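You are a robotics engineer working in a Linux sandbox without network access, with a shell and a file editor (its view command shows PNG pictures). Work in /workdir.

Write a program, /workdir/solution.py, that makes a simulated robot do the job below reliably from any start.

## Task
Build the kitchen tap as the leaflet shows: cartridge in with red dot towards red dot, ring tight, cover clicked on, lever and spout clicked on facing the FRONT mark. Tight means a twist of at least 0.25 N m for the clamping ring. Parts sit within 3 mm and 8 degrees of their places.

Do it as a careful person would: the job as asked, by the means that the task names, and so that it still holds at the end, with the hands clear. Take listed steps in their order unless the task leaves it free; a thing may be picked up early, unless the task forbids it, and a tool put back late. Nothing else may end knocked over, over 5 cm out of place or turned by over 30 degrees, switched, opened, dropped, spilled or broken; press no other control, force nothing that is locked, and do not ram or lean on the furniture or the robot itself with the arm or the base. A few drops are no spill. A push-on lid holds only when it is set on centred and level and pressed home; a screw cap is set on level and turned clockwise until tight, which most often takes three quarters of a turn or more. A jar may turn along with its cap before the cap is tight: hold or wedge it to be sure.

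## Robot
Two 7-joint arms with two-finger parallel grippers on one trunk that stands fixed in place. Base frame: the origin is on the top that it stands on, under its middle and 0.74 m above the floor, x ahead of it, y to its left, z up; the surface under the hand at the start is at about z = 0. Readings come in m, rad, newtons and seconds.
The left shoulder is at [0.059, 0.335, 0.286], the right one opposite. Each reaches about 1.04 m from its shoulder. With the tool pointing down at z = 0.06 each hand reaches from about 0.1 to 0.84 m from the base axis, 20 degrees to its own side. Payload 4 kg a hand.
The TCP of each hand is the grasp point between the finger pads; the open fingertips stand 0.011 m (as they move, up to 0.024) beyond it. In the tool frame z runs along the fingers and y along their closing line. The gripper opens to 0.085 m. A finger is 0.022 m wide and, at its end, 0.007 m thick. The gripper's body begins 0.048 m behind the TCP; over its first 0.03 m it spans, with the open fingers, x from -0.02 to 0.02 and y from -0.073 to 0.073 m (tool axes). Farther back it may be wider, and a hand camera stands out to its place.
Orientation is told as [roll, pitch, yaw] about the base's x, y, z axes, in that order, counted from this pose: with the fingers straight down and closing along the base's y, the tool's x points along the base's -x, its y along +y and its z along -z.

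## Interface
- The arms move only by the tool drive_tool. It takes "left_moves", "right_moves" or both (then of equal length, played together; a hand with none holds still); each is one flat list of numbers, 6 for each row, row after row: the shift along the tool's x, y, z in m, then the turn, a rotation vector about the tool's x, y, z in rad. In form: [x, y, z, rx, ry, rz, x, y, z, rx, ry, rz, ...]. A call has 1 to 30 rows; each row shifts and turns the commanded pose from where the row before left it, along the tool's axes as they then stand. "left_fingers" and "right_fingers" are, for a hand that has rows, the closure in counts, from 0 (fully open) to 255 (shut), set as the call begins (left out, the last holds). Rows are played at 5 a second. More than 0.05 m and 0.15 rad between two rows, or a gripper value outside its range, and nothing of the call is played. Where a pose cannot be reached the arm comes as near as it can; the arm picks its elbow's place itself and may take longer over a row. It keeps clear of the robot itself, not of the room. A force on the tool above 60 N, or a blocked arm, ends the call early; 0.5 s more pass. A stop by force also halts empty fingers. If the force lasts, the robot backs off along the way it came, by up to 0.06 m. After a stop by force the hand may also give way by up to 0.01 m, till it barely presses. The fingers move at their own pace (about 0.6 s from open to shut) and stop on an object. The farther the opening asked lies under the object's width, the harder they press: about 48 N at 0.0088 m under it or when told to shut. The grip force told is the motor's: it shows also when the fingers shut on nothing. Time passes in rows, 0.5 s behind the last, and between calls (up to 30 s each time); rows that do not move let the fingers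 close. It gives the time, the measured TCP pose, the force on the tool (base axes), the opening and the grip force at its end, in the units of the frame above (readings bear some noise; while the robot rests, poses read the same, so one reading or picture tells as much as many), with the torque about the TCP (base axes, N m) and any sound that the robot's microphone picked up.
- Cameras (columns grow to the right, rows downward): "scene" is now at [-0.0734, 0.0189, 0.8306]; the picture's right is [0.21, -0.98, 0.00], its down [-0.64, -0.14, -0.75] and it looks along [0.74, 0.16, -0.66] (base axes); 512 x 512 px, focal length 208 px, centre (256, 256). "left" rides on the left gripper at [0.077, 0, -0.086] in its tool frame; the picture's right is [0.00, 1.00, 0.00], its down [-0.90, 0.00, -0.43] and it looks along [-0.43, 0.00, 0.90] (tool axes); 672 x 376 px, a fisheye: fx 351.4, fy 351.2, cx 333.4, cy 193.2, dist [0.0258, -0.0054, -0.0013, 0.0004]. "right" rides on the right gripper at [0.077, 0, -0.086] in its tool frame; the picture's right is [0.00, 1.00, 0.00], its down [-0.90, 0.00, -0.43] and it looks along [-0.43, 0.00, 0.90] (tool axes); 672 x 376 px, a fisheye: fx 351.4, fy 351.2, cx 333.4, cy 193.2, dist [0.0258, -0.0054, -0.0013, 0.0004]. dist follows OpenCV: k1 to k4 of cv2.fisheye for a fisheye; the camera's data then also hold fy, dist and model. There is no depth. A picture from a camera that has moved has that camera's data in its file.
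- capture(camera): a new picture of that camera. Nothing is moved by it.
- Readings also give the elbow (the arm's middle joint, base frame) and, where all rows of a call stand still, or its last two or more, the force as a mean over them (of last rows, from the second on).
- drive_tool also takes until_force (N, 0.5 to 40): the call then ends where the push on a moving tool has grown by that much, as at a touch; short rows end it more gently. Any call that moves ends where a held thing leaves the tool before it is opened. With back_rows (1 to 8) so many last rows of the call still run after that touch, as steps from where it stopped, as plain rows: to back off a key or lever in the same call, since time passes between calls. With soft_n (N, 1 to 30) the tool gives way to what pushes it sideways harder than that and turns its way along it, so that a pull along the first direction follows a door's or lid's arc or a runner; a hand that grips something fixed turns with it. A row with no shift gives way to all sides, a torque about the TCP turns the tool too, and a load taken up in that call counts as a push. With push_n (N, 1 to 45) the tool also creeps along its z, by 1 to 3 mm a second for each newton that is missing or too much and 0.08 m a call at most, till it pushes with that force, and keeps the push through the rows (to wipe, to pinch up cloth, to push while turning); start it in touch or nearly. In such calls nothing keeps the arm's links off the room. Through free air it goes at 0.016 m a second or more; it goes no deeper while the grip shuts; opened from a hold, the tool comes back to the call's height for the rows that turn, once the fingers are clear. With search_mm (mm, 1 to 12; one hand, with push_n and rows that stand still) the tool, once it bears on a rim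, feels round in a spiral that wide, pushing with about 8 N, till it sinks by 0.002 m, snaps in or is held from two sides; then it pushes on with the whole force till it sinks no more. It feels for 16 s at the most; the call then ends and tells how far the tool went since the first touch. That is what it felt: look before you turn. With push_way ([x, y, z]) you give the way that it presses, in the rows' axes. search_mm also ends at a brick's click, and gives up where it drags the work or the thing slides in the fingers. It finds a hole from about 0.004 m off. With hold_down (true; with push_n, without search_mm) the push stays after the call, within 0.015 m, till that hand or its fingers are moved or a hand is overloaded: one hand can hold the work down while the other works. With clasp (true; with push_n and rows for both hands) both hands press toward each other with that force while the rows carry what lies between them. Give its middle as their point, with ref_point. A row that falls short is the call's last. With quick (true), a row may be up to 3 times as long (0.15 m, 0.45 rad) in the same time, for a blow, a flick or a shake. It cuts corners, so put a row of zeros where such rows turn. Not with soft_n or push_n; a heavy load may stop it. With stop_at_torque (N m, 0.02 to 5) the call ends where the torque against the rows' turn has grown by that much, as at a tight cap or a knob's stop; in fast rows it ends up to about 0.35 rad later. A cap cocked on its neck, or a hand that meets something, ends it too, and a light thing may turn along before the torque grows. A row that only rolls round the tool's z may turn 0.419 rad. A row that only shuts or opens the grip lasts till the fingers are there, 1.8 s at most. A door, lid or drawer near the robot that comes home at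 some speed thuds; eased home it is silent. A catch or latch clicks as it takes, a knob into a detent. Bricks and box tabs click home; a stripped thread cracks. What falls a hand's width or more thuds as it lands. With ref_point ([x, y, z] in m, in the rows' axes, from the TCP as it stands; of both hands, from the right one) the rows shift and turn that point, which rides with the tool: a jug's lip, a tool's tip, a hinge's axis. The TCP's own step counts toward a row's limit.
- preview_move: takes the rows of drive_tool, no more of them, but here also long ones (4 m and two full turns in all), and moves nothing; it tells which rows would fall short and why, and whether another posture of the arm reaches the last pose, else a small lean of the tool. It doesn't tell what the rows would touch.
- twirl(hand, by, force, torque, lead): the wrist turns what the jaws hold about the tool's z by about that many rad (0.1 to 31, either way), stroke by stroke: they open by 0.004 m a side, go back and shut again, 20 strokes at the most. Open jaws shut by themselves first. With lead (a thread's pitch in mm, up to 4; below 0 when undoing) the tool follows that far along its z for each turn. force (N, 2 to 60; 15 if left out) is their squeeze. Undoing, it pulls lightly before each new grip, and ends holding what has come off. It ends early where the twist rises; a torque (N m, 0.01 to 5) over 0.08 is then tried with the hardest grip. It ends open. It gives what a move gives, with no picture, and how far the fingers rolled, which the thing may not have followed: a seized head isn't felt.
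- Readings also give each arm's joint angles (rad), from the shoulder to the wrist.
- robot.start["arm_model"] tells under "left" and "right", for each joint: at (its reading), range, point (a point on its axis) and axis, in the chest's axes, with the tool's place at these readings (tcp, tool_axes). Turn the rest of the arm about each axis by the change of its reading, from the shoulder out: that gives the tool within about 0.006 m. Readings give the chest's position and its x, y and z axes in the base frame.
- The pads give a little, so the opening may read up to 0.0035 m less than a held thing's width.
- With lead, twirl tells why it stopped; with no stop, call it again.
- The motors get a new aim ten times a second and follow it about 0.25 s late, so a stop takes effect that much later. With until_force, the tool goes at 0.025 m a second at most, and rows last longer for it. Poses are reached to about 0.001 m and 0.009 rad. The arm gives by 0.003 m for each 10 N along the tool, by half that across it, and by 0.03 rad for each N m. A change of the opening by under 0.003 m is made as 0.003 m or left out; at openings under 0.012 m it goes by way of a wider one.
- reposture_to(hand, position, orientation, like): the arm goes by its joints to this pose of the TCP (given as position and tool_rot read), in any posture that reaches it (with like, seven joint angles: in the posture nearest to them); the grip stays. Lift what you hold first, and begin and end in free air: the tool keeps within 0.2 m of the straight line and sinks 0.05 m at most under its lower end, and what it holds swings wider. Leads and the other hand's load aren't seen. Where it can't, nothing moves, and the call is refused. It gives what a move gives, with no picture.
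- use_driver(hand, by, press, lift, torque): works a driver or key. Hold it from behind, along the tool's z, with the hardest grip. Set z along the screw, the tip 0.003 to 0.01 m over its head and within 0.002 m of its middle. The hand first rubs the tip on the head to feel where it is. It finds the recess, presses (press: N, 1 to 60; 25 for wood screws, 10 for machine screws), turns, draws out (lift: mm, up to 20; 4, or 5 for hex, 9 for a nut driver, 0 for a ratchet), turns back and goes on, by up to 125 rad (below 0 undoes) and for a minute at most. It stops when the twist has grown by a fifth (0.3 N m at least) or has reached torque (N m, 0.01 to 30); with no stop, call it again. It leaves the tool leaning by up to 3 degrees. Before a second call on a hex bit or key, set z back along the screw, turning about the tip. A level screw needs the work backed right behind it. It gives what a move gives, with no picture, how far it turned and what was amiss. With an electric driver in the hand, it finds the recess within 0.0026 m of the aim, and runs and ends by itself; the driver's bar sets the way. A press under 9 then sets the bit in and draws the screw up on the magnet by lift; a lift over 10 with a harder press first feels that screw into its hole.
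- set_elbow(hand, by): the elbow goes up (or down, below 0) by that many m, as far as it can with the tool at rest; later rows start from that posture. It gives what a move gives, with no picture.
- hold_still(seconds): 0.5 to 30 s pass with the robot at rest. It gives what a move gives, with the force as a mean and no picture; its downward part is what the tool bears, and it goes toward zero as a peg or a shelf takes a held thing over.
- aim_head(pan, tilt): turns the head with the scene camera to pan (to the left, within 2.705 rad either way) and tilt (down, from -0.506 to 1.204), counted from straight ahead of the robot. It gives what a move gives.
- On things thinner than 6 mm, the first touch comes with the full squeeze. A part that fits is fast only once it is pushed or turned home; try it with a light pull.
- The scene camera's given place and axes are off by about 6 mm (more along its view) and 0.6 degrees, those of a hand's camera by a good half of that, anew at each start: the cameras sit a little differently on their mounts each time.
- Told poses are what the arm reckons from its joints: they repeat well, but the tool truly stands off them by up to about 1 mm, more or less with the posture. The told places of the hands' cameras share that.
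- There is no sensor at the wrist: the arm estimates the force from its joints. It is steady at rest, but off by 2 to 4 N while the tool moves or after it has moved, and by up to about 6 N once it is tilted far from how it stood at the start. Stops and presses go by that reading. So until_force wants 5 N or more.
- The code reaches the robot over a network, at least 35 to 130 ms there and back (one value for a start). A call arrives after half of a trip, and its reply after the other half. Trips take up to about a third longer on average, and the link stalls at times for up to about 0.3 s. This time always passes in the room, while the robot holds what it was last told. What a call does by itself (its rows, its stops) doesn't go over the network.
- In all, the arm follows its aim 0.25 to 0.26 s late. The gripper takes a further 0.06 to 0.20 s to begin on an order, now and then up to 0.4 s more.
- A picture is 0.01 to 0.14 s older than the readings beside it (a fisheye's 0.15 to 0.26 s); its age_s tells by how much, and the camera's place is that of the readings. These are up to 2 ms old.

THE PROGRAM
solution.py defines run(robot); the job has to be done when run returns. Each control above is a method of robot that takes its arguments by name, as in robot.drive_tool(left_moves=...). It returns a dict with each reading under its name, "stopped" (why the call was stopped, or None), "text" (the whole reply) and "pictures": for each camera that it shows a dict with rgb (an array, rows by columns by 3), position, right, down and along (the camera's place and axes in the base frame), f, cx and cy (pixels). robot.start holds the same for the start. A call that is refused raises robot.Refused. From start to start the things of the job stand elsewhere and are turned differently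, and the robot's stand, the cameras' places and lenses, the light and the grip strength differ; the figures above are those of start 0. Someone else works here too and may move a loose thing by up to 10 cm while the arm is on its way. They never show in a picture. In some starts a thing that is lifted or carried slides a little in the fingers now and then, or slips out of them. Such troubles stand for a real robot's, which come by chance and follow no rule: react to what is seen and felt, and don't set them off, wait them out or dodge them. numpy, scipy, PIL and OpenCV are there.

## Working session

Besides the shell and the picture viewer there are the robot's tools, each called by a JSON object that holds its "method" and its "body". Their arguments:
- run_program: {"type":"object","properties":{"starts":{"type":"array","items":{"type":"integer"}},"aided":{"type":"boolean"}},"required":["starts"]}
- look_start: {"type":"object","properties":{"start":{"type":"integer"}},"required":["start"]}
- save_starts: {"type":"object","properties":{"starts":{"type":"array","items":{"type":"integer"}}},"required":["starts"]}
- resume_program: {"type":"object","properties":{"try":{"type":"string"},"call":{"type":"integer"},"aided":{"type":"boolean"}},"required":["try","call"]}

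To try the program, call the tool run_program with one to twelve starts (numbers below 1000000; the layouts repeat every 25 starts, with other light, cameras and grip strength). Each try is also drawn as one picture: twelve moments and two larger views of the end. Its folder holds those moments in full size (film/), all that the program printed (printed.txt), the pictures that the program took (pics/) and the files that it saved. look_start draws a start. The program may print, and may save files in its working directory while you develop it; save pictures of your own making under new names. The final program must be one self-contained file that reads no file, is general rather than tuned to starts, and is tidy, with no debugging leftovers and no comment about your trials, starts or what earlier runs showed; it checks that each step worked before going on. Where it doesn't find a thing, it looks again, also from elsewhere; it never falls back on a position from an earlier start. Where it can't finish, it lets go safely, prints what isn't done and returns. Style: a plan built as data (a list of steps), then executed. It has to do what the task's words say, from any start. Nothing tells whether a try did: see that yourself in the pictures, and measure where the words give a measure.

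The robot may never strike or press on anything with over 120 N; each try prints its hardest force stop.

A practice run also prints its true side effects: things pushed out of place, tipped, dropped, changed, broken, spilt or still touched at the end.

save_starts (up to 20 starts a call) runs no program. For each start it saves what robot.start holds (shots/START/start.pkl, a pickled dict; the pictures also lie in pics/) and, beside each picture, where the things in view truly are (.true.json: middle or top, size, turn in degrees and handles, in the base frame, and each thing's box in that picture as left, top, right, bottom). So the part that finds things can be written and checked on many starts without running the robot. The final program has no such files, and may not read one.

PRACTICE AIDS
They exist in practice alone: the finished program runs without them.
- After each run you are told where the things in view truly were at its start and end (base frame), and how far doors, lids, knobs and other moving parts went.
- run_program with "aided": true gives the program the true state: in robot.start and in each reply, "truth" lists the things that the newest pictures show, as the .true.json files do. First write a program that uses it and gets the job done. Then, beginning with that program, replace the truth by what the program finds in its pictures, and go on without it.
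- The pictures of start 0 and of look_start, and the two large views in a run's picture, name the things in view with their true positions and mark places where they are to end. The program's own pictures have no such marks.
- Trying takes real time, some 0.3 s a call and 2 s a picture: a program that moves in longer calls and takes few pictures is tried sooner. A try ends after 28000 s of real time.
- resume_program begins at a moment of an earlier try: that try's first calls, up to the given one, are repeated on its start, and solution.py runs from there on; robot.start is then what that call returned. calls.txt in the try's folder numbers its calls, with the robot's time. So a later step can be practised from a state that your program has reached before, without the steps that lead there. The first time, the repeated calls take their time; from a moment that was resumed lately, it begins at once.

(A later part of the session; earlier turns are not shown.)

```bash
cd /workdir && cat dev/src/40_motion.py
```

```text
# ---------------------------------------------------------------------------- arms and hands

TOOL_DOWN = turn(Y, np.pi)
LINK_RADIUS = 0.055
FULL_GAP = 0.085
MARGINS = (0.028, 0.015)    # the room that a hand keeps on its way: if it can, and at least
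# Routes are planned by the joints, but the robot carries a load in straight lines.
EMPTY_STRAY, LOADED_STRAY = (0.16, np.inf), (0.01, 4 * DEG)
TABLE = Body(Box((-600, 1400), (-1000, 1000), (-50, 0)))
TRUNK = Body(Pipe(60, [(0, 0, 0), (-80, 0, 850)]))


def zyz_angles(turns):
    """The angles about z, y and z that make each turn; the middle one is never below zero."""
    return np.c_[np.arctan2(turns[:, 1, 2], turns[:, 0, 2]),
                 np.arccos(np.clip(turns[:, 2, 2], -1, 1)),
                 np.arctan2(turns[:, 2, 1], -turns[:, 2, 0])]


class Arm:
    """Where joint angles put an arm, and which joint angles reach a pose.

    Shoulder and wrist are always bent the same way round, as they can't flip over under a load.
    """

    SWIVELS = np.arange(-90, 91, 7.5) * DEG
    JOINT_ROOM = np.array([0.25, 0.15, 0.25, 0.07, 0.25, 0.12, 0.3])

    def __init__(self, start, side):
        model = start["arm_model"][side]
        chest = frame(start["chest position"], np.transpose(start["chest axes"]))
        self.read_at = np.array(model["at"])
        self.points = carry(chest, model["point"])
        self.axes = unit(model["axis"] @ chest[:3, :3].T)
        self.tool = chest @ frame(model["tcp"], np.transpose(model["tool_axes"]))
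        self.low, self.high = np.transpose(model["range"])
        (self.upright,), (links,) = self.forward(np.zeros((1, 7)))
        self.shoulder = links[0]
        self.lengths = np.diff(np.r_[links[:, 2], self.upright[2, 3]])
        nudged = self.forward(np.eye(7) * 0.1)[0]
        self.signs = np.sign([twist(pose @ inverse(self.upright))[3:].sum() for pose in nudged])
        self.roll_sign = np.sign(self.axes[6] @ self.tool[:3, 2])
        self.outward = np.sign(self.shoulder[1])
        self.post = Body(Tube(LINK_RADIUS / MM, (0, 600), at=self.shoulder[:2] / MM))

    def forward(self, joints):
        """The tool's pose and the places of shoulder, elbow and wrist for rows of angles."""
        pose, places = np.eye(4), []
        for point, axis, angles in zip(self.points, self.axes, (joints - self.read_at).T):
            step = np.tile(np.eye(4), (len(joints), 1, 1))
            step[:, :3, :3] = Rotation.from_rotvec(np.outer(angles, axis)).as_matrix()
            step[:, :3, 3] = point - step[:, :3, :3] @ point
            pose = pose @ step
            places.append((pose @ np.r_[point, 1])[:, :3])
        return pose @ self.tool, np.stack(places[1::2], 1)

    def pose_at(self, joints):
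        return self.forward(joints[None])[0][0]

    def solutions(self, pose):
        """Joint angles for every swivel of the elbow; NaN where they don't do."""
        upper, lower, hand = self.lengths
        swivel = self.SWIVELS[:, None]
        line = np.tile(pose[:3, 3] - hand * pose[:3, 2] - self.shoulder, (len(swivel), 1))
        for _ in range(3):
            excess = (line ** 2).sum(1, keepdims=True) - upper ** 2 - lower ** 2
            bend = np.arccos(np.clip(excess / (2 * upper * lower), -1, 1))
            rise = np.arctan2(lower * np.sin(bend), upper + lower * np.cos(bend))
            left = unit(np.cross(Z, line))
            out = np.cross(unit(line), left) * np.cos(swivel) + left * np.sin(swivel)
            along, hinge = unit(line) * np.cos(rise) + out * np.sin(rise), np.cross(out, unit(line))
            upper_arm = np.stack([np.cross(hinge, along), hinge, along], -1)
            forearm = upper_arm @ Rotation.from_rotvec(bend * Y).as_matrix()
            wrist = forearm.transpose(0, 2, 1) @ pose[:3, :3] @ self.upright[:3, :3].T
            joints = self.signs * np.c_[zyz_angles(upper_arm), bend, zyz_angles(wrist)]
            miss = pose[:3, 3] - self.forward(joints)[0][:, :3, 3]
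            line = line + miss
        usable = ((joints > self.low + self.JOINT_ROOM) & (joints < self.high - self.JOINT_ROOM)
                  & (np.linalg.norm(miss, axis=1, keepdims=True) < 0.008) & (joints[:, 5:6] > 0.2))
        return np.where(usable.all(1, keepdims=True), joints, np.nan)

    def postures(self, poses):
        """Ways to pass through nearby poses in one posture, with how awkward each is."""
        joints = np.array([self.solutions(pose) for pose in poses])
        room = np.minimum(joints - self.low, self.high - joints)[..., ::2]
        awkward = (np.exp(-room / 0.35).sum(-1) * 3
                   + 2 * np.exp(-(joints[..., [1, 5]] / 0.35) ** 2).sum(-1)
                   + 4 * np.exp(-joints[..., 3] / 0.4)).max(0)
        awkward += (self.SWIVELS * self.outward - 0.25) ** 2
        usable = np.isfinite(awkward) & (np.abs(np.diff(joints, axis=0)) < 1.7).all((0, 2))
        return joints[:, usable], awkward[usable]

    def stages(self, first, last, stray):
        """Joint angles to halt at, so that the tool strays only so far from straight ways."""
        poses = self.forward(np.linspace(first, last, 11))[0]
        misses = [apart(*pair) for pair in zip(poses[1:], between(poses[0], poses[-1], 10))]
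        if (np.less(misses, stray).all() and np.abs(last - first).max() < 2.8
                and poses[:, 2, 3].min() > poses[[0, -1], 2, 3].min() - 0.035):
            return [last]
        middle = (first + last) / 2
        return self.stages(first, middle, stray) + self.stages(middle, last, stray)

    def link_points(self, joints):
        shoulder, elbow, wrist = np.moveaxis(self.forward(joints)[1], 1, 0)
        return np.stack([shoulder + (elbow - shoulder) * part for part in (0.5, 0.65, 0.8)]
                        + [elbow + (wrist - elbow) * part for part in np.linspace(0, 1, 7)], 1)


def clearance(points, bodies, within=0.03):
    """The least distance of each set of points from the bodies, up to a limit."""
    return np.min([np.full(points.shape[:-2], within)]
                  + [body.nearness(points, within).min(-1) for body in bodies], axis=0)


def along_poses(poses, points):
    poses = np.asarray(poses)
    return points @ poses[:, :3, :3].transpose(0, 2, 1) + poses[:, None, :3, 3]


@functools.lru_cache(64)
def finger_points(gap, step):
    body = gripper(gap)
    return np.vstack([body.skin(step)] + [box.corners() for box in body.solids])


def has_room(poses, gaps, obstacles):
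    """Whether the hand, at each of the openings, touches nothing at any of the poses."""
    if clearance(along_poses(poses, WRIST.skin(0.012)), obstacles, 0.01).min() < 0.007:
        return False
    return all(clearance(along_poses(poses, finger_points(gap, step)), obstacles, 0.003).min() > MM
               for step in (0.03, 0.005) for gap in gaps)


def between(first, last, count):
    step = twist(inverse(first) @ last)
    return [first @ untwist(step * part) for part in np.linspace(0, 1, count + 1)[1:]]


class Unreachable(Setback):
    """A move could not be begun."""


class Missing(Setback):
    """A thorough search has failed."""


class Slip(Setback):
    """A part has left the fingers."""

    def __init__(self, part, body):
        super().__init__(f"the {part.name} slipped out of the fingers")
        self.part, self.body = part, body


class Link:
    """The robot, its newest readings and whether a catch was last heard to take or to let go."""

    SOUNDS = {"snap": True, "click": True, "pop": False}

    def __init__(self, robot):
        self.robot, self.readings, self.latched = robot, robot.start, False

    def call(self, control, **arguments):
        try:
            self.readings = getattr(self.robot, control)(**arguments)
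        except self.robot.Refused as refusal:
            raise Unreachable(f"{control} was refused: {refusal}") from None
        for sounds in re.findall(r"heard:(.*)", self.readings["text"]):
            for sound in re.findall(r"\w+", sounds):
                self.latched = self.SOUNDS.get(sound, self.latched)
        return self.readings

    def picture(self, camera):
        return self.robot.capture(camera=camera)["pictures"][camera]


@dataclass
class Load:
    """A part in a hand."""
    part: Part
    hold: np.ndarray        # its pose in the tool's frame
    width: float
    origin: np.ndarray      # the pose that it was taken from
    swivel: float = 0       # the turn about its seat with which it is to enter

    @property
    def grip(self):
        return Grip(inverse(self.hold), self.width)


class Hand:
    def __init__(self, link, side):
        self.link, self.side = link, side
        self.arm = Arm(link.readings, side)
        self.camera = Camera()
        self.load = None
        self.dead_ends = []     # poses that it could not get to
        self.lens = inverse(self.pose) @ View(link.readings["pictures"][side], self.camera, ()).told

    def reading(self, name):
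        return np.array(self.link.readings[f"{self.side}_{name}"], float)

    @property
    def pose(self):
        axes = Rotation.from_euler("xyz", self.reading("tool_rot")).as_matrix()
        return frame(self.reading("position"), axes) @ TOOL_DOWN

    @property
    def joints(self):
        return self.reading("joint angles")

    @property
    def gap(self):
        return float(np.clip(self.reading("finger_gap"), 0, FULL_GAP))

    @property
    def push(self):
        """How hard the tool bears down."""
        return self.reading("ft_force")[2]

    @property
    def pads(self):
        """The frame of the tool, moved out to where the fingers bear on its load."""
        return self.pose @ shift(0, 0, finger_reach(self.gap) - 5 * MM)

    def bodies(self):
        """The arm, the gripper and the wrist."""
        links = self.arm.forward(self.joints[None])[1][0] / MM
        gap = self.load.width + 2 * MM if self.load else self.gap
        return [Body(Pipe(LINK_RADIUS / MM, [links[0] * (1, 1, 0), *links])),
                gripper(gap).at(self.pose), WRIST.at(self.pose)]

    @property
    def held(self):
        """What it holds, where that now is."""
        return self.load.part.shape.at(self.pose @ self.load.hold)

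    def do(self, control, **arguments):
        """Runs a control and makes sure that the load is still there. Tells why it was stopped."""
        stopped = self.link.call(control, **arguments)["stopped"]
        if self.load and "left the tool" in str(stopped):
            self.link.call("hold_still", seconds=1)
        if self.load and self.gap < 0.6 * self.load.width - 2 * MM:
            lost, self.load = Slip(self.load.part, self.held), None
            raise lost
        return stopped

    def drive(self, rows, **options):
        moves = {f"{self.side}_moves": [float(number) for number in np.ravel(rows)]}
        return self.do("drive_tool", **moves, **options)

    def slide(self, pose, step=0.02, **options):
        """Moves straight to a pose. Tells why it was stopped, if it was."""
        distance, angle = apart(self.pose, pose)
        poses = [self.pose, *between(self.pose, pose, int(max(distance / step, angle / 0.1)) + 1)]
        rows = [twist(inverse(first) @ second) for first, second in zip(poses, poses[1:])]
        for first in range(0, len(rows), 30):
            stopped = self.drive(rows[first:first + 30], **options)
            if stopped:
                return stopped
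        return None

    def settle(self, seconds=0.7):
        self.do("hold_still", seconds=seconds)

    def rise(self, height):
        self.slide(shift(0, 0, height) @ self.pose)

    def bear_down(self, force, seconds=1, **options):
        """Pushes straight down. The push stays until the next move takes it back."""
        way = (-Z @ self.pose[:3, :3]).tolist()
        self.drive(np.zeros((int(5 * seconds), 6)), push_n=force, push_way=way, **options)

    def ease_off(self):
        """Takes a push back, giving way sideways so that no strain stays in the arm."""
        self.bear_down(1, seconds=2, soft_n=3)

    def line_up(self, pose):
        """Goes to a nearby pose in free air as exactly as the readings allow."""
        for _ in range(4):
            self.settle(0.5)
            distance, angle = apart(self.pose, pose)
            if distance < 0.15 * MM and angle < 0.2 * DEG:
                return
            self.slide(pose)

    def roll_to(self, angle):
        """Rolls the tool about its own axis till the wrist's last joint stands at an angle."""
        roll = (angle - self.joints[6]) * self.arm.roll_sign
        count = int(abs(roll) / 0.3) + 1
        self.drive([np.r_[0, 0, 0, roll / count * Z]] * count)

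    def fingers(self, gap):
        counts = int(round(255 * (1 - np.clip(gap / FULL_GAP, 0, 1))))
        self.drive(np.zeros(6), **{f"{self.side}_fingers": counts})

    def reposture(self, pose, joints):
        angles = Rotation.from_matrix((pose @ TOOL_DOWN)[:3, :3]).as_euler("xyz")
        stopped = self.do("reposture_to", hand=self.side, position=pose[:3, 3].tolist(),
                          orientation=angles.tolist(), like=joints.tolist())
        if stopped or apart(self.pose, pose)[0] > 0.01:
            raise Setback(f"the {self.side} hand was stopped on its way ({stopped})")

    def vantage(self, target, distance, lean, azimuth):
        """The tool's pose from which its camera looks at a point."""
        out = (turn(Z, azimuth) @ turn(Y, lean))[:3, 2]
        right = -turn(Z, azimuth)[:3, 1]
        axes = np.c_[right, np.cross(right, out), -out]
        return frame(target + out * distance, axes) @ turn(X, -6 * DEG) @ inverse(self.lens)

    def postures(self, poses, obstacles):
        """Joint angles at the first pose from which all poses are reached, by rising cost."""
        joints, awkward = self.arm.postures(poses)
        if not len(awkward):
            return []
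        links = np.hstack([self.arm.link_points(each) for each in joints])
        free = clearance(links, obstacles, 0.1) > LINK_RADIUS + 0.025
        cost = awkward + np.abs(joints[0] - self.joints) @ (0.4, 0.4, 0.4, 0.2, 0.3, 0.3, 0.1)
        return [(cost[index], joints[0, index]) for index in np.argsort(cost) if free[index]]

    def hull(self, gap=None):
        """Points all over the hand and what it holds, in the tool's frame."""
        points = [finger_points(gap or self.gap, 0.015), WRIST.skin(0.03)]
        if self.load:
            points.append(self.load.part.shape.at(self.load.hold).skin(0.01))
        return np.vstack(points)

    def leg_is_clear(self, obstacles, first, last, margin):
        """Whether the hand keeps a margin between two postures; near the ends it may have less."""
        joints = np.linspace(first, last, int(np.abs(np.subtract(last, first)).max() / 0.06) + 5)
        links = clearance(self.arm.link_points(joints), obstacles, LINK_RADIUS + 0.02)
        if links.min() < min(links[0], links[-1]) - 0.005:
            return False
        poses = self.arm.forward(joints)[0]
        places = poses[:, :3, 3]
        gone, left = (np.linalg.norm(places - end, axis=1) for end in places[[0, -1]])
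        room = clearance(along_poses(poses, self.hull()), obstacles, 0.03)
        wanted = np.minimum(margin, np.minimum(room[0] + 0.1 * gone, room[-1] + 0.1 * left) - 0.003)
        return (room > wanted).all()

    def halts_at(self, pose, like, obstacles):
        """No posture or one: that which reaches a pose in free air and is most like another."""
        def change(joints):
            return np.abs(joints - like).sum()

        if clearance(carry(pose, self.hull()), obstacles) < min(MARGINS):
            return []
        options = [joints for _, joints in self.postures([pose], obstacles) if change(joints) < 3]
        return sorted(options, key=change)[:1]

    def arch(self, goals, obstacles, is_clear):
        """The lowest clear way that goes up, across and down to a goal, or None."""
        def raised(joints, height):
            pose = self.arm.pose_at(joints)
            rise = height - pose[2, 3]
            return self.halts_at(shift(0, 0, rise) @ pose, joints, obstacles) if rise > 0.02 else []

        for margin, height, goal in itertools.product(MARGINS, (0, 0.17, 0.23, 0.3, 0.38), goals):
            way = [self.joints, *raised(self.joints, height), *raised(goal, height), goal]
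            if all(is_clear(*map(tuple, leg), margin) for leg in zip(way, way[1:])):
                return way
        return None

    def detour(self, goals, obstacles, is_clear):
        """A clear way to a goal through halts that are scattered above the direct ways, or None."""
        random, halts = np.random.default_rng(0), [self.joints]
        for goal, part in zip(itertools.cycle(goals), np.clip(np.linspace(-0.5, 1.5, 100), 0, 1)):
            joints = self.joints + part * (goal - self.joints)
            pose = self.arm.pose_at(joints)
            righted = turn(twist(swing(pose[:3, 2], -Z))[3:], random.random()) @ pose
            place = pose[:3, 3] + random.uniform((-0.15, -0.1, 0), (0.08, 0.1, 0.25))
            halts += self.halts_at(frame(place, righted), joints, obstacles)
        nodes = np.array(halts + goals)
        lengths = np.linalg.norm(nodes[:, None] - nodes, axis=-1) ** 1.5 + 0.5
        for _ in range(200):
            totals, before = dijkstra(lengths, indices=0, return_predecessors=True)
            way = [len(halts) + totals[len(halts):].argmin()]
            if np.isinf(totals[way[0]]):
                break
            while way[0]:
                way.insert(0, before[way[0]])
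            blocked = [(first, last) for first, last in zip(way, way[1:])
                       if not is_clear(tuple(nodes[first]), tuple(nodes[last]), min(MARGINS))]
            if not blocked:
                return list(nodes[way])
            lengths[tuple(np.transpose(blocked))] = np.inf
        return None

    def route(self, goals, obstacles):
        """The postures that lead, one by one, to one of some goals; none if there is no way."""
        is_clear = functools.cache(functools.partial(self.leg_is_clear, obstacles))
        way = goals and (self.arch(goals[:1], obstacles, is_clear)
                         or self.arch(goals[1:16:3], obstacles, is_clear)
                         or self.detour(goals[:12:3], obstacles, is_clear)) or []
        stray = LOADED_STRAY if self.load else EMPTY_STRAY
        return [stage for leg in zip(way, way[1:]) for stage in self.arm.stages(*leg, stray)]

    def travel(self, poses, obstacles):
        """Goes to the first pose, in a posture that suits them all. Tells whether it got there."""
        for passed_over in (0, 2, 5):
            goals = [joints for _, joints in self.postures(poses, obstacles)[passed_over:]]
            route = self.route(goals, obstacles)
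            if not route:
                break
            with contextlib.suppress(Unreachable):
                for joints in route[:-1]:
                    self.reposture(self.arm.pose_at(joints), joints)
                self.reposture(poses[0], route[-1])
                return True
        return False

    def reach(self, options, obstacles):
        """Goes to the first pose of the easiest option, and tells which that was, or None.

        An option is a cost and the poses that the hand has to be able to go on to.
        """
        ranked = sorted((cost + posture[0], index) for index, (cost, poses) in enumerate(options)
                        for posture in self.postures(poses, obstacles)[:1])
        for _, index in ranked[:8]:
            if self.travel(options[index][1], obstacles):
                return index
        return None
```

```bash
cd /workdir && cat dev/src/20_things.py dev/src/25_parts.py
```

```text
# ---------------------------------------------------------------------------- the things
# Sizes of solids are in millimetres. On the slab, x runs from the socket to the tap's body and
# -y points to the FRONT mark. A part's origin is the middle of its foot, with z up when fitted.

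SLAB_TOP, BOARD_TOP = 36 * MM, 9 * MM
STONE_TINT = np.array([1.0, 0.98, 1.02])
BODY_AT, SOCKET_AT = (52, 20), (-48, 20)

SLAB = Body(
    Box((-104.8, 104.8), (-74.8, 74.8), (0, 34.7), "dark"),
    Box((-25.1, 25.1), (-70.1, -57.9), (35.8, 36), "label"),
    Tube(5.9, (35.8, 36), "red", at=(16, 20)),
    Tube(5.9, (35.8, 36), "blue", at=(88, 20)),
    Tube(25.9, (34, 85.2), at=BODY_AT, bore=18.2),
    Tube(19.7, (85, 93.5), "brass", at=BODY_AT, bore=18.2),
    Tube(23, (34, 39.8), at=SOCKET_AT),
    Tube(19.85, (41.9, 65.6), at=SOCKET_AT, bore=11.3))

BOARD = Body(
    Box((-95, 95), (-125, 125), (0, 8.5), "teak"),
    Box((-45, 45), (-121.5, -110), (8.8, 9), "label"))
RAILS = Body(Box((-62, -22), (-54, -42), (9, 18)), Box((-62, -22), (-73, -67), (9, 18)))
PEGS = Body(Box((-50, -40), (50, 60), (9, 35)), Tube(15, (9, 35), at=(45, 70), bore=11))
BOARD_ROOM = Body(Box((-95, 95), (-125, 125), (0, 160)))

PAGE = shift(0, -0.095, 0.003) @ turn(X, 62 * DEG)
LEAFLET = Body(Box((-210, 210), (-96, 96), (0, 3), "grey"),
               Body(Box((-210, 210), (0, 297), (-2, 0), "grey"), pose=PAGE))
LEAFLET_ROOM = Body(Box((-228, 228), (-112, 112), (0, 12)),
                    Body(Box((-228, 228), (-10, 312), (-70, 18)), pose=PAGE))

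CARTRIDGE = Body(
    Tube(17.5, (1.2, 41.8), "blue"),
    Tube(12, (41.8, 52.9), "grey"),
    Tube(11.2, (52, 53.8)),
    Box((-5, 5), (-5, 5), (53.8, 70.4), "grey"),
    Box((-4.05, 4.05), (-4.05, 4.05), (70, 71.8)),
    Tube(2.25, (53.85, 53.95), "red", at=(-8.4, 0)),
    Tube(2.25, (53.85, 53.95), "blue", at=(8.4, 0)),
    Tube(2, (-5, 2), at=(-9, -8)),
    Tube(2, (-5, 2), at=(9, -8)))

RING = Body(Tube(23, (0.2, 11), "brass", bore=20), Tube(22.55, (10.2, 13.8), "brass", bore=12.6))
COVER = Body(Tube(25.95, (0, 16.3), "grey", bore=24.1), Tube(25.5, (16, 17.9), "grey", bore=12.75))

LEVER = Body(
    Box((-13.1, 13.1), (-13.1, 13.1), (0, 23.1), "grey"),
    Box((-5.6, 5.6), (-88.5, -14.5), (16, 23), "grey"),
    Box((-7, 7), (-90, -12), (17, 21.4)),
    Box((-5.3, 5.3), (-5.3, 5.3), (-0.2, -0.1)))

QUARTER = np.linspace(0, np.pi / 2, 6)
SPOUT = Body(
    Tube(8.8, (2.2, 4.5)),
    Tube(9.9, (4, 26), "brass"),
    Tube(15, (25.2, 33.7)),
    Tube(10.6, (33, 35.2)),
    Pipe(10.4, [(0, 0, 35)]
         + [(0, -24.2 + 24.2 * np.cos(a), 108.8 + 24.2 * np.sin(a)) for a in QUARTER]
         + [(0, -112.2 - 12.5 * np.sin(a), 120.5 + 12.5 * np.cos(a)) for a in QUARTER]
         + [(0, -124.7, 108.3)], "grey"),
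    Tube(11.15, (98.6, 108.3), at=(0, -124.7)))


def finger_reach(gap):
    """How far the fingertips stand beyond the TCP at an opening."""
    return np.sqrt(0.05715 ** 2 - (gap / 2 - 0.0052) ** 2) - 0.0323


def gripper(gap):
    """The hand in the tool's frame."""
    tip, half = finger_reach(gap) / MM, gap / 2 / MM
    fingers = [Box(x, sorted(side * np.array(y)), z) for side in (-1, 1) for x, y, z in (
        ((-11, 11), (half, half + 8), (tip - 37.5, tip)),
        ((-13, 13), (half + 1, half + 14), (tip - 44, tip - 19)),
        ((-20, 20), (half * 0.7, half + 27), (-60, tip - 40)),
        ((-20, 20), (0, 63 + half * 0.28), (-90, -52)))]
    return Body(*fingers, Box((-20, 20), (-40, 40), (-100, -48)))


WRIST = Body(
    Tube(38, (-235, -85)),
    Tube(48, (-330, -235)),
    Box((20, 101), (-18, 18), (-135, -81)),
    Box((30, 74), (-48, 48), (-163, -135)),
    Box((-52, -30), (-19, 19), (-119, -79)))


# ---------------------------------------------------------------------------- parts and grips

@dataclass(eq=False)
class Grip:
    """A way to hold a part: the tool's pose in the part's frame and the part's width there."""
    tool: np.ndarray
    width: float
    cost: float = 0


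def grip_at(point, pointing, closing, width, depth=0, cost=0):
    """The fingers point and close along two directions and end depth beyond a point (in mm)."""
    tcp = np.multiply(point, MM) + pointing * (depth * MM - finger_reach(width * MM))
    return Grip(frame(tcp, np.c_[np.cross(closing, pointing), closing, pointing]), width * MM, cost)


def level_ways(count):
    return [turn(Z, angle)[:3, 0] for angle in around(count)]


def from_above(height, closings, width, cost=0):
    return [grip_at((0, 0, height + higher), -Z, closing, width, cost=cost + 2 * higher)
            for closing in closings for higher in (0, 2)]


def aslant(point, ahead, closings, width, depths, slants=(30, 45, 60), cost=0):
    """Grips that lean away from a direction, to either side, about the closing line."""
    return [grip_at(point, turn(closing, slant * DEG)[:3, :3] @ ahead, closing, width, depth,
                    cost + (max(depths) - depth) / 2)
            for closing in closings for slant in sorted({*slants, *np.negative(slants)})
            for depth in depths]


def rolled(grips, lean, wider=0):
    """The grips, leaning sideways as well, to get at a part that lies beside something tall."""
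    def roll(grip, angle):
        pads = shift(0, 0, finger_reach(grip.width) - 6 * MM)
        tool = grip.tool @ pads @ turn(X, angle * DEG) @ inverse(pads)
        return Grip(tool, grip.width + wider * MM, grip.cost)

    return grips + [roll(grip, side * lean) for grip in grips for side in (-1, 1)]


@dataclass(eq=False)
class Thing:
    name: str
    shape: Body
    room: Body = None       # what the arms keep out of, if that is more than its shape
    ups: list = (Z,)        # its own directions that may point up when it lies loose
    floors: list = (0,)     # the heights that it may lie on
    spins: int = 2          # in how many turns about its axis it looks nearly the same
    is_round: bool = False

    def leaning_ups(self):
        """The directions that may point up when it has come to lie against something."""
        tilts = spread(0, np.pi, 11 * DEG)
        ways = [(turn(Z, azimuth) @ turn(Y, angle))[:3, 2] for angle in tilts
                for azimuth in around(1 if self.is_round else int(30 * np.sin(angle)) + 1)]
        return [way for way in ways
                if self.is_round or max(np.dot(self.ups, way)) > np.cos(36 * DEG)]


@dataclass(eq=False)
class Part(Thing):
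    floors: list = (0, BOARD_TOP, 18 * MM, SLAB_TOP)
    spins: int = 1
    board: Thing = None         # where it is laid out
    holder: np.ndarray = None   # its pose on that board, if there is a holder for it
    seat: np.ndarray = None     # its pose on the slab when it is fitted
    entry: float = 0            # how far above the seat it begins to enter
    loose: float = 0            # how far above the seat it comes without force
    snug: bool = False          # whether it rubs all the way in
    clicks: bool = False
    swivel: float = 0           # how far it may be turned about the seat as it enters
    grips: list = ()            # ways to hold it for fitting
    firm_grips: list = ()       # ways to hold it for pushing it home, if those won't do
    handles: list = ()          # more ways to hold it, for turning it over
    stands: list = ()           # sets of ups to set it down with, the most useful first


def seat_at(place, height):
    return shift(np.multiply((*place, height), MM))


def disc(name, shape, width, height, **more):
    """A round, flat part that goes over the cartridge. It is turned over by way of its edge."""
    closings, middle = level_ways(24), (0, 0, height / 2)
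    handles = [grip for ahead in (Z, -Z)
               for grip in aslant(middle, ahead, closings, width, (4, 0), (0, 30, 45, 60))]
    return Part(name, shape, ups=[Z, -Z, X], is_round=True, board=valve_board, swivel=np.pi,
                seat=seat_at(BODY_AT, 86), grips=from_above(3.5, closings[::2], width),
                handles=handles, stands=[[Z], closings, [-Z]], **more)


slab = Thing("slab", SLAB)
leaflet = Thing("leaflet", LEAFLET, LEAFLET_ROOM)
any_board = Thing("board", BOARD)
valve_board = Thing("valve parts board", Body(BOARD, RAILS))
spout_board = Thing("spout parts board", Body(BOARD, PEGS))
BOARDS = [valve_board, spout_board]

cartridge = Part(
    "cartridge", CARTRIDGE, ups=[Z, X], spins=8, board=valve_board,
    seat=seat_at(BODY_AT, 54), entry=38.5 * MM, loose=32.5 * MM, snug=True,
    grips=from_above(58, (Y, -Y), 10) + from_above(58, (X, -X), 10, cost=3),
    handles=aslant((0, 0, 26), -Z, level_ways(24), 35, (9, 5), slants=range(0, 136, 15)),
    stands=[[Z], level_ways(24)])

ring = disc("clamping ring", RING, 46, 13.8, entry=11.8 * MM, loose=5 * MM)
cover = disc("cover", COVER, 51.9, 17.9, entry=13.8 * MM, loose=1.5 * MM, clicks=True)

lever = Part(
    "lever", LEVER, ups=[Z, unit(Z + 0.22 * Y), -Z, X, -X, -Y], board=spout_board,
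    holder=shift(-0.045, 0.055, 0.018),
    seat=seat_at(BODY_AT, 109), entry=17 * MM, loose=2 * MM, clicks=True,
    grips=from_above(6, [X], 26) + from_above(6, [-X], 26, cost=3),
    handles=aslant((0, 0, 11.5), -Z, (X, -X), 26, (6, 3), slants=range(30, 181, 15))
    + aslant((0, 0, 11.5), Y, (Z, -Z), 23, (6, 3), slants=range(30, 121, 15))
    + [grip for out in (41, 58, 76)
       for grip in rolled(aslant((0, -out, 19.5), -Z, (X, -X), 14, (6, 2), (0, 30, 180), 6), 25)
       + rolled(aslant((0, -out, 19.5), Y, (Z, -Z), 7, (5, 2), (55, 90, 125), 6), 25, wider=2)],
    stands=[[Z], [-Y], [-Z, X, -X]])

SPOUT_SIDES = [unit(side - 0.05 * Z) for side in (X, -X)]
spout = Part(
    "spout", SPOUT, ups=[Z, *SPOUT_SIDES], board=spout_board,
    holder=shift(0.045, 0.07, 0.009) @ turn(X, 3 * DEG),
    seat=seat_at(SOCKET_AT, 41), entry=23 * MM, loose=1.5 * MM, clicks=True, swivel=np.pi / 2,
    grips=[grip_at((0, -40, 133), -Z, X, 20.8, 15),
           grip_at((0, -40, 133), -Z, -X, 20.8, 15, cost=6)]
    + aslant((0, 0, 85), -Z, (Y, -Y), 20.8, (4, 2), slants=(40, 50, 60), cost=12),
    firm_grips=from_above(76, [X], 20.8) + from_above(76, [-X], 20.8, cost=3),
    handles=[grip for point, along, across in (
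        ((0, 0, 95), Z, Y), ((0, 0, 60), Z, Y), ((0, -45, 133), Y, Z), ((0, -90, 133), Y, Z))
        for grip in rolled(
            aslant(point, along, (across, -across), 20.8, (6, 3), (60, 90, 120)), 15)],
    stands=[SPOUT_SIDES])

PARTS = [cartridge, ring, cover, lever, spout]
```

```bash
cd /workdir && ls runs | tail -30; ls runs/047_start430 | head; cat runs/047_start430/printed.txt; sed -n 335,365p runs/047_start430/calls.txt | cut -c1-330
```

```text
045_start406
045_start407
045_start408
045_start409
045_start410
045_start411
046_start412
046_start413
046_start414
046_start415
046_start416
046_start417
046_start418
046_start419
046_start420
046_start421
046_start422
046_start423
047_start418
047_start424
047_start425
047_start426
047_start427
047_start428
047_start429
047_start430
047_start431
047_start432
047_start433
047_start434
calls.txt
film
film.png
pics
printed.txt
solution.py
Done: cartridge in, red dot towards red dot
Done: clamping ring tight
Done: cover clicked on
Setback: the lever does not enter
Setback: the left hand was stopped on its way (None)
Setback: the lever slipped out of the fingers
Done: lever clicked on, facing FRONT
Done: spout clicked in, facing FRONT
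335 642.9 s reposture_to
336 644.2 s hold_still
337 644.2 s capture
338 655.8 s reposture_to
339 661.3 s reposture_to
340 662.5 s hold_still
341 662.6 s capture
342 664.1 s reposture_to
343 670.8 s reposture_to
344 672.1 s reposture_to
345 673.4 s hold_still
346 673.4 s capture
347 681.9 s drive_tool
348 683.4 s reposture_to
349 688.2 s reposture_to
350 689.9 s reposture_to
351 691.2 s hold_still
352 691.2 s capture
353 693.9 s drive_tool
354 695.0 s hold_still
355 695.7 s drive_tool
356 696.8 s hold_still
357 697.5 s drive_tool
358 698.6 s hold_still
359 699.4 s drive_tool
360 700.4 s hold_still
361 701.2 s drive_tool
362 702.3 s drive_tool
363 703.6 s hold_still
364 703.6 s capture
365 705.0 s drive_tool
```

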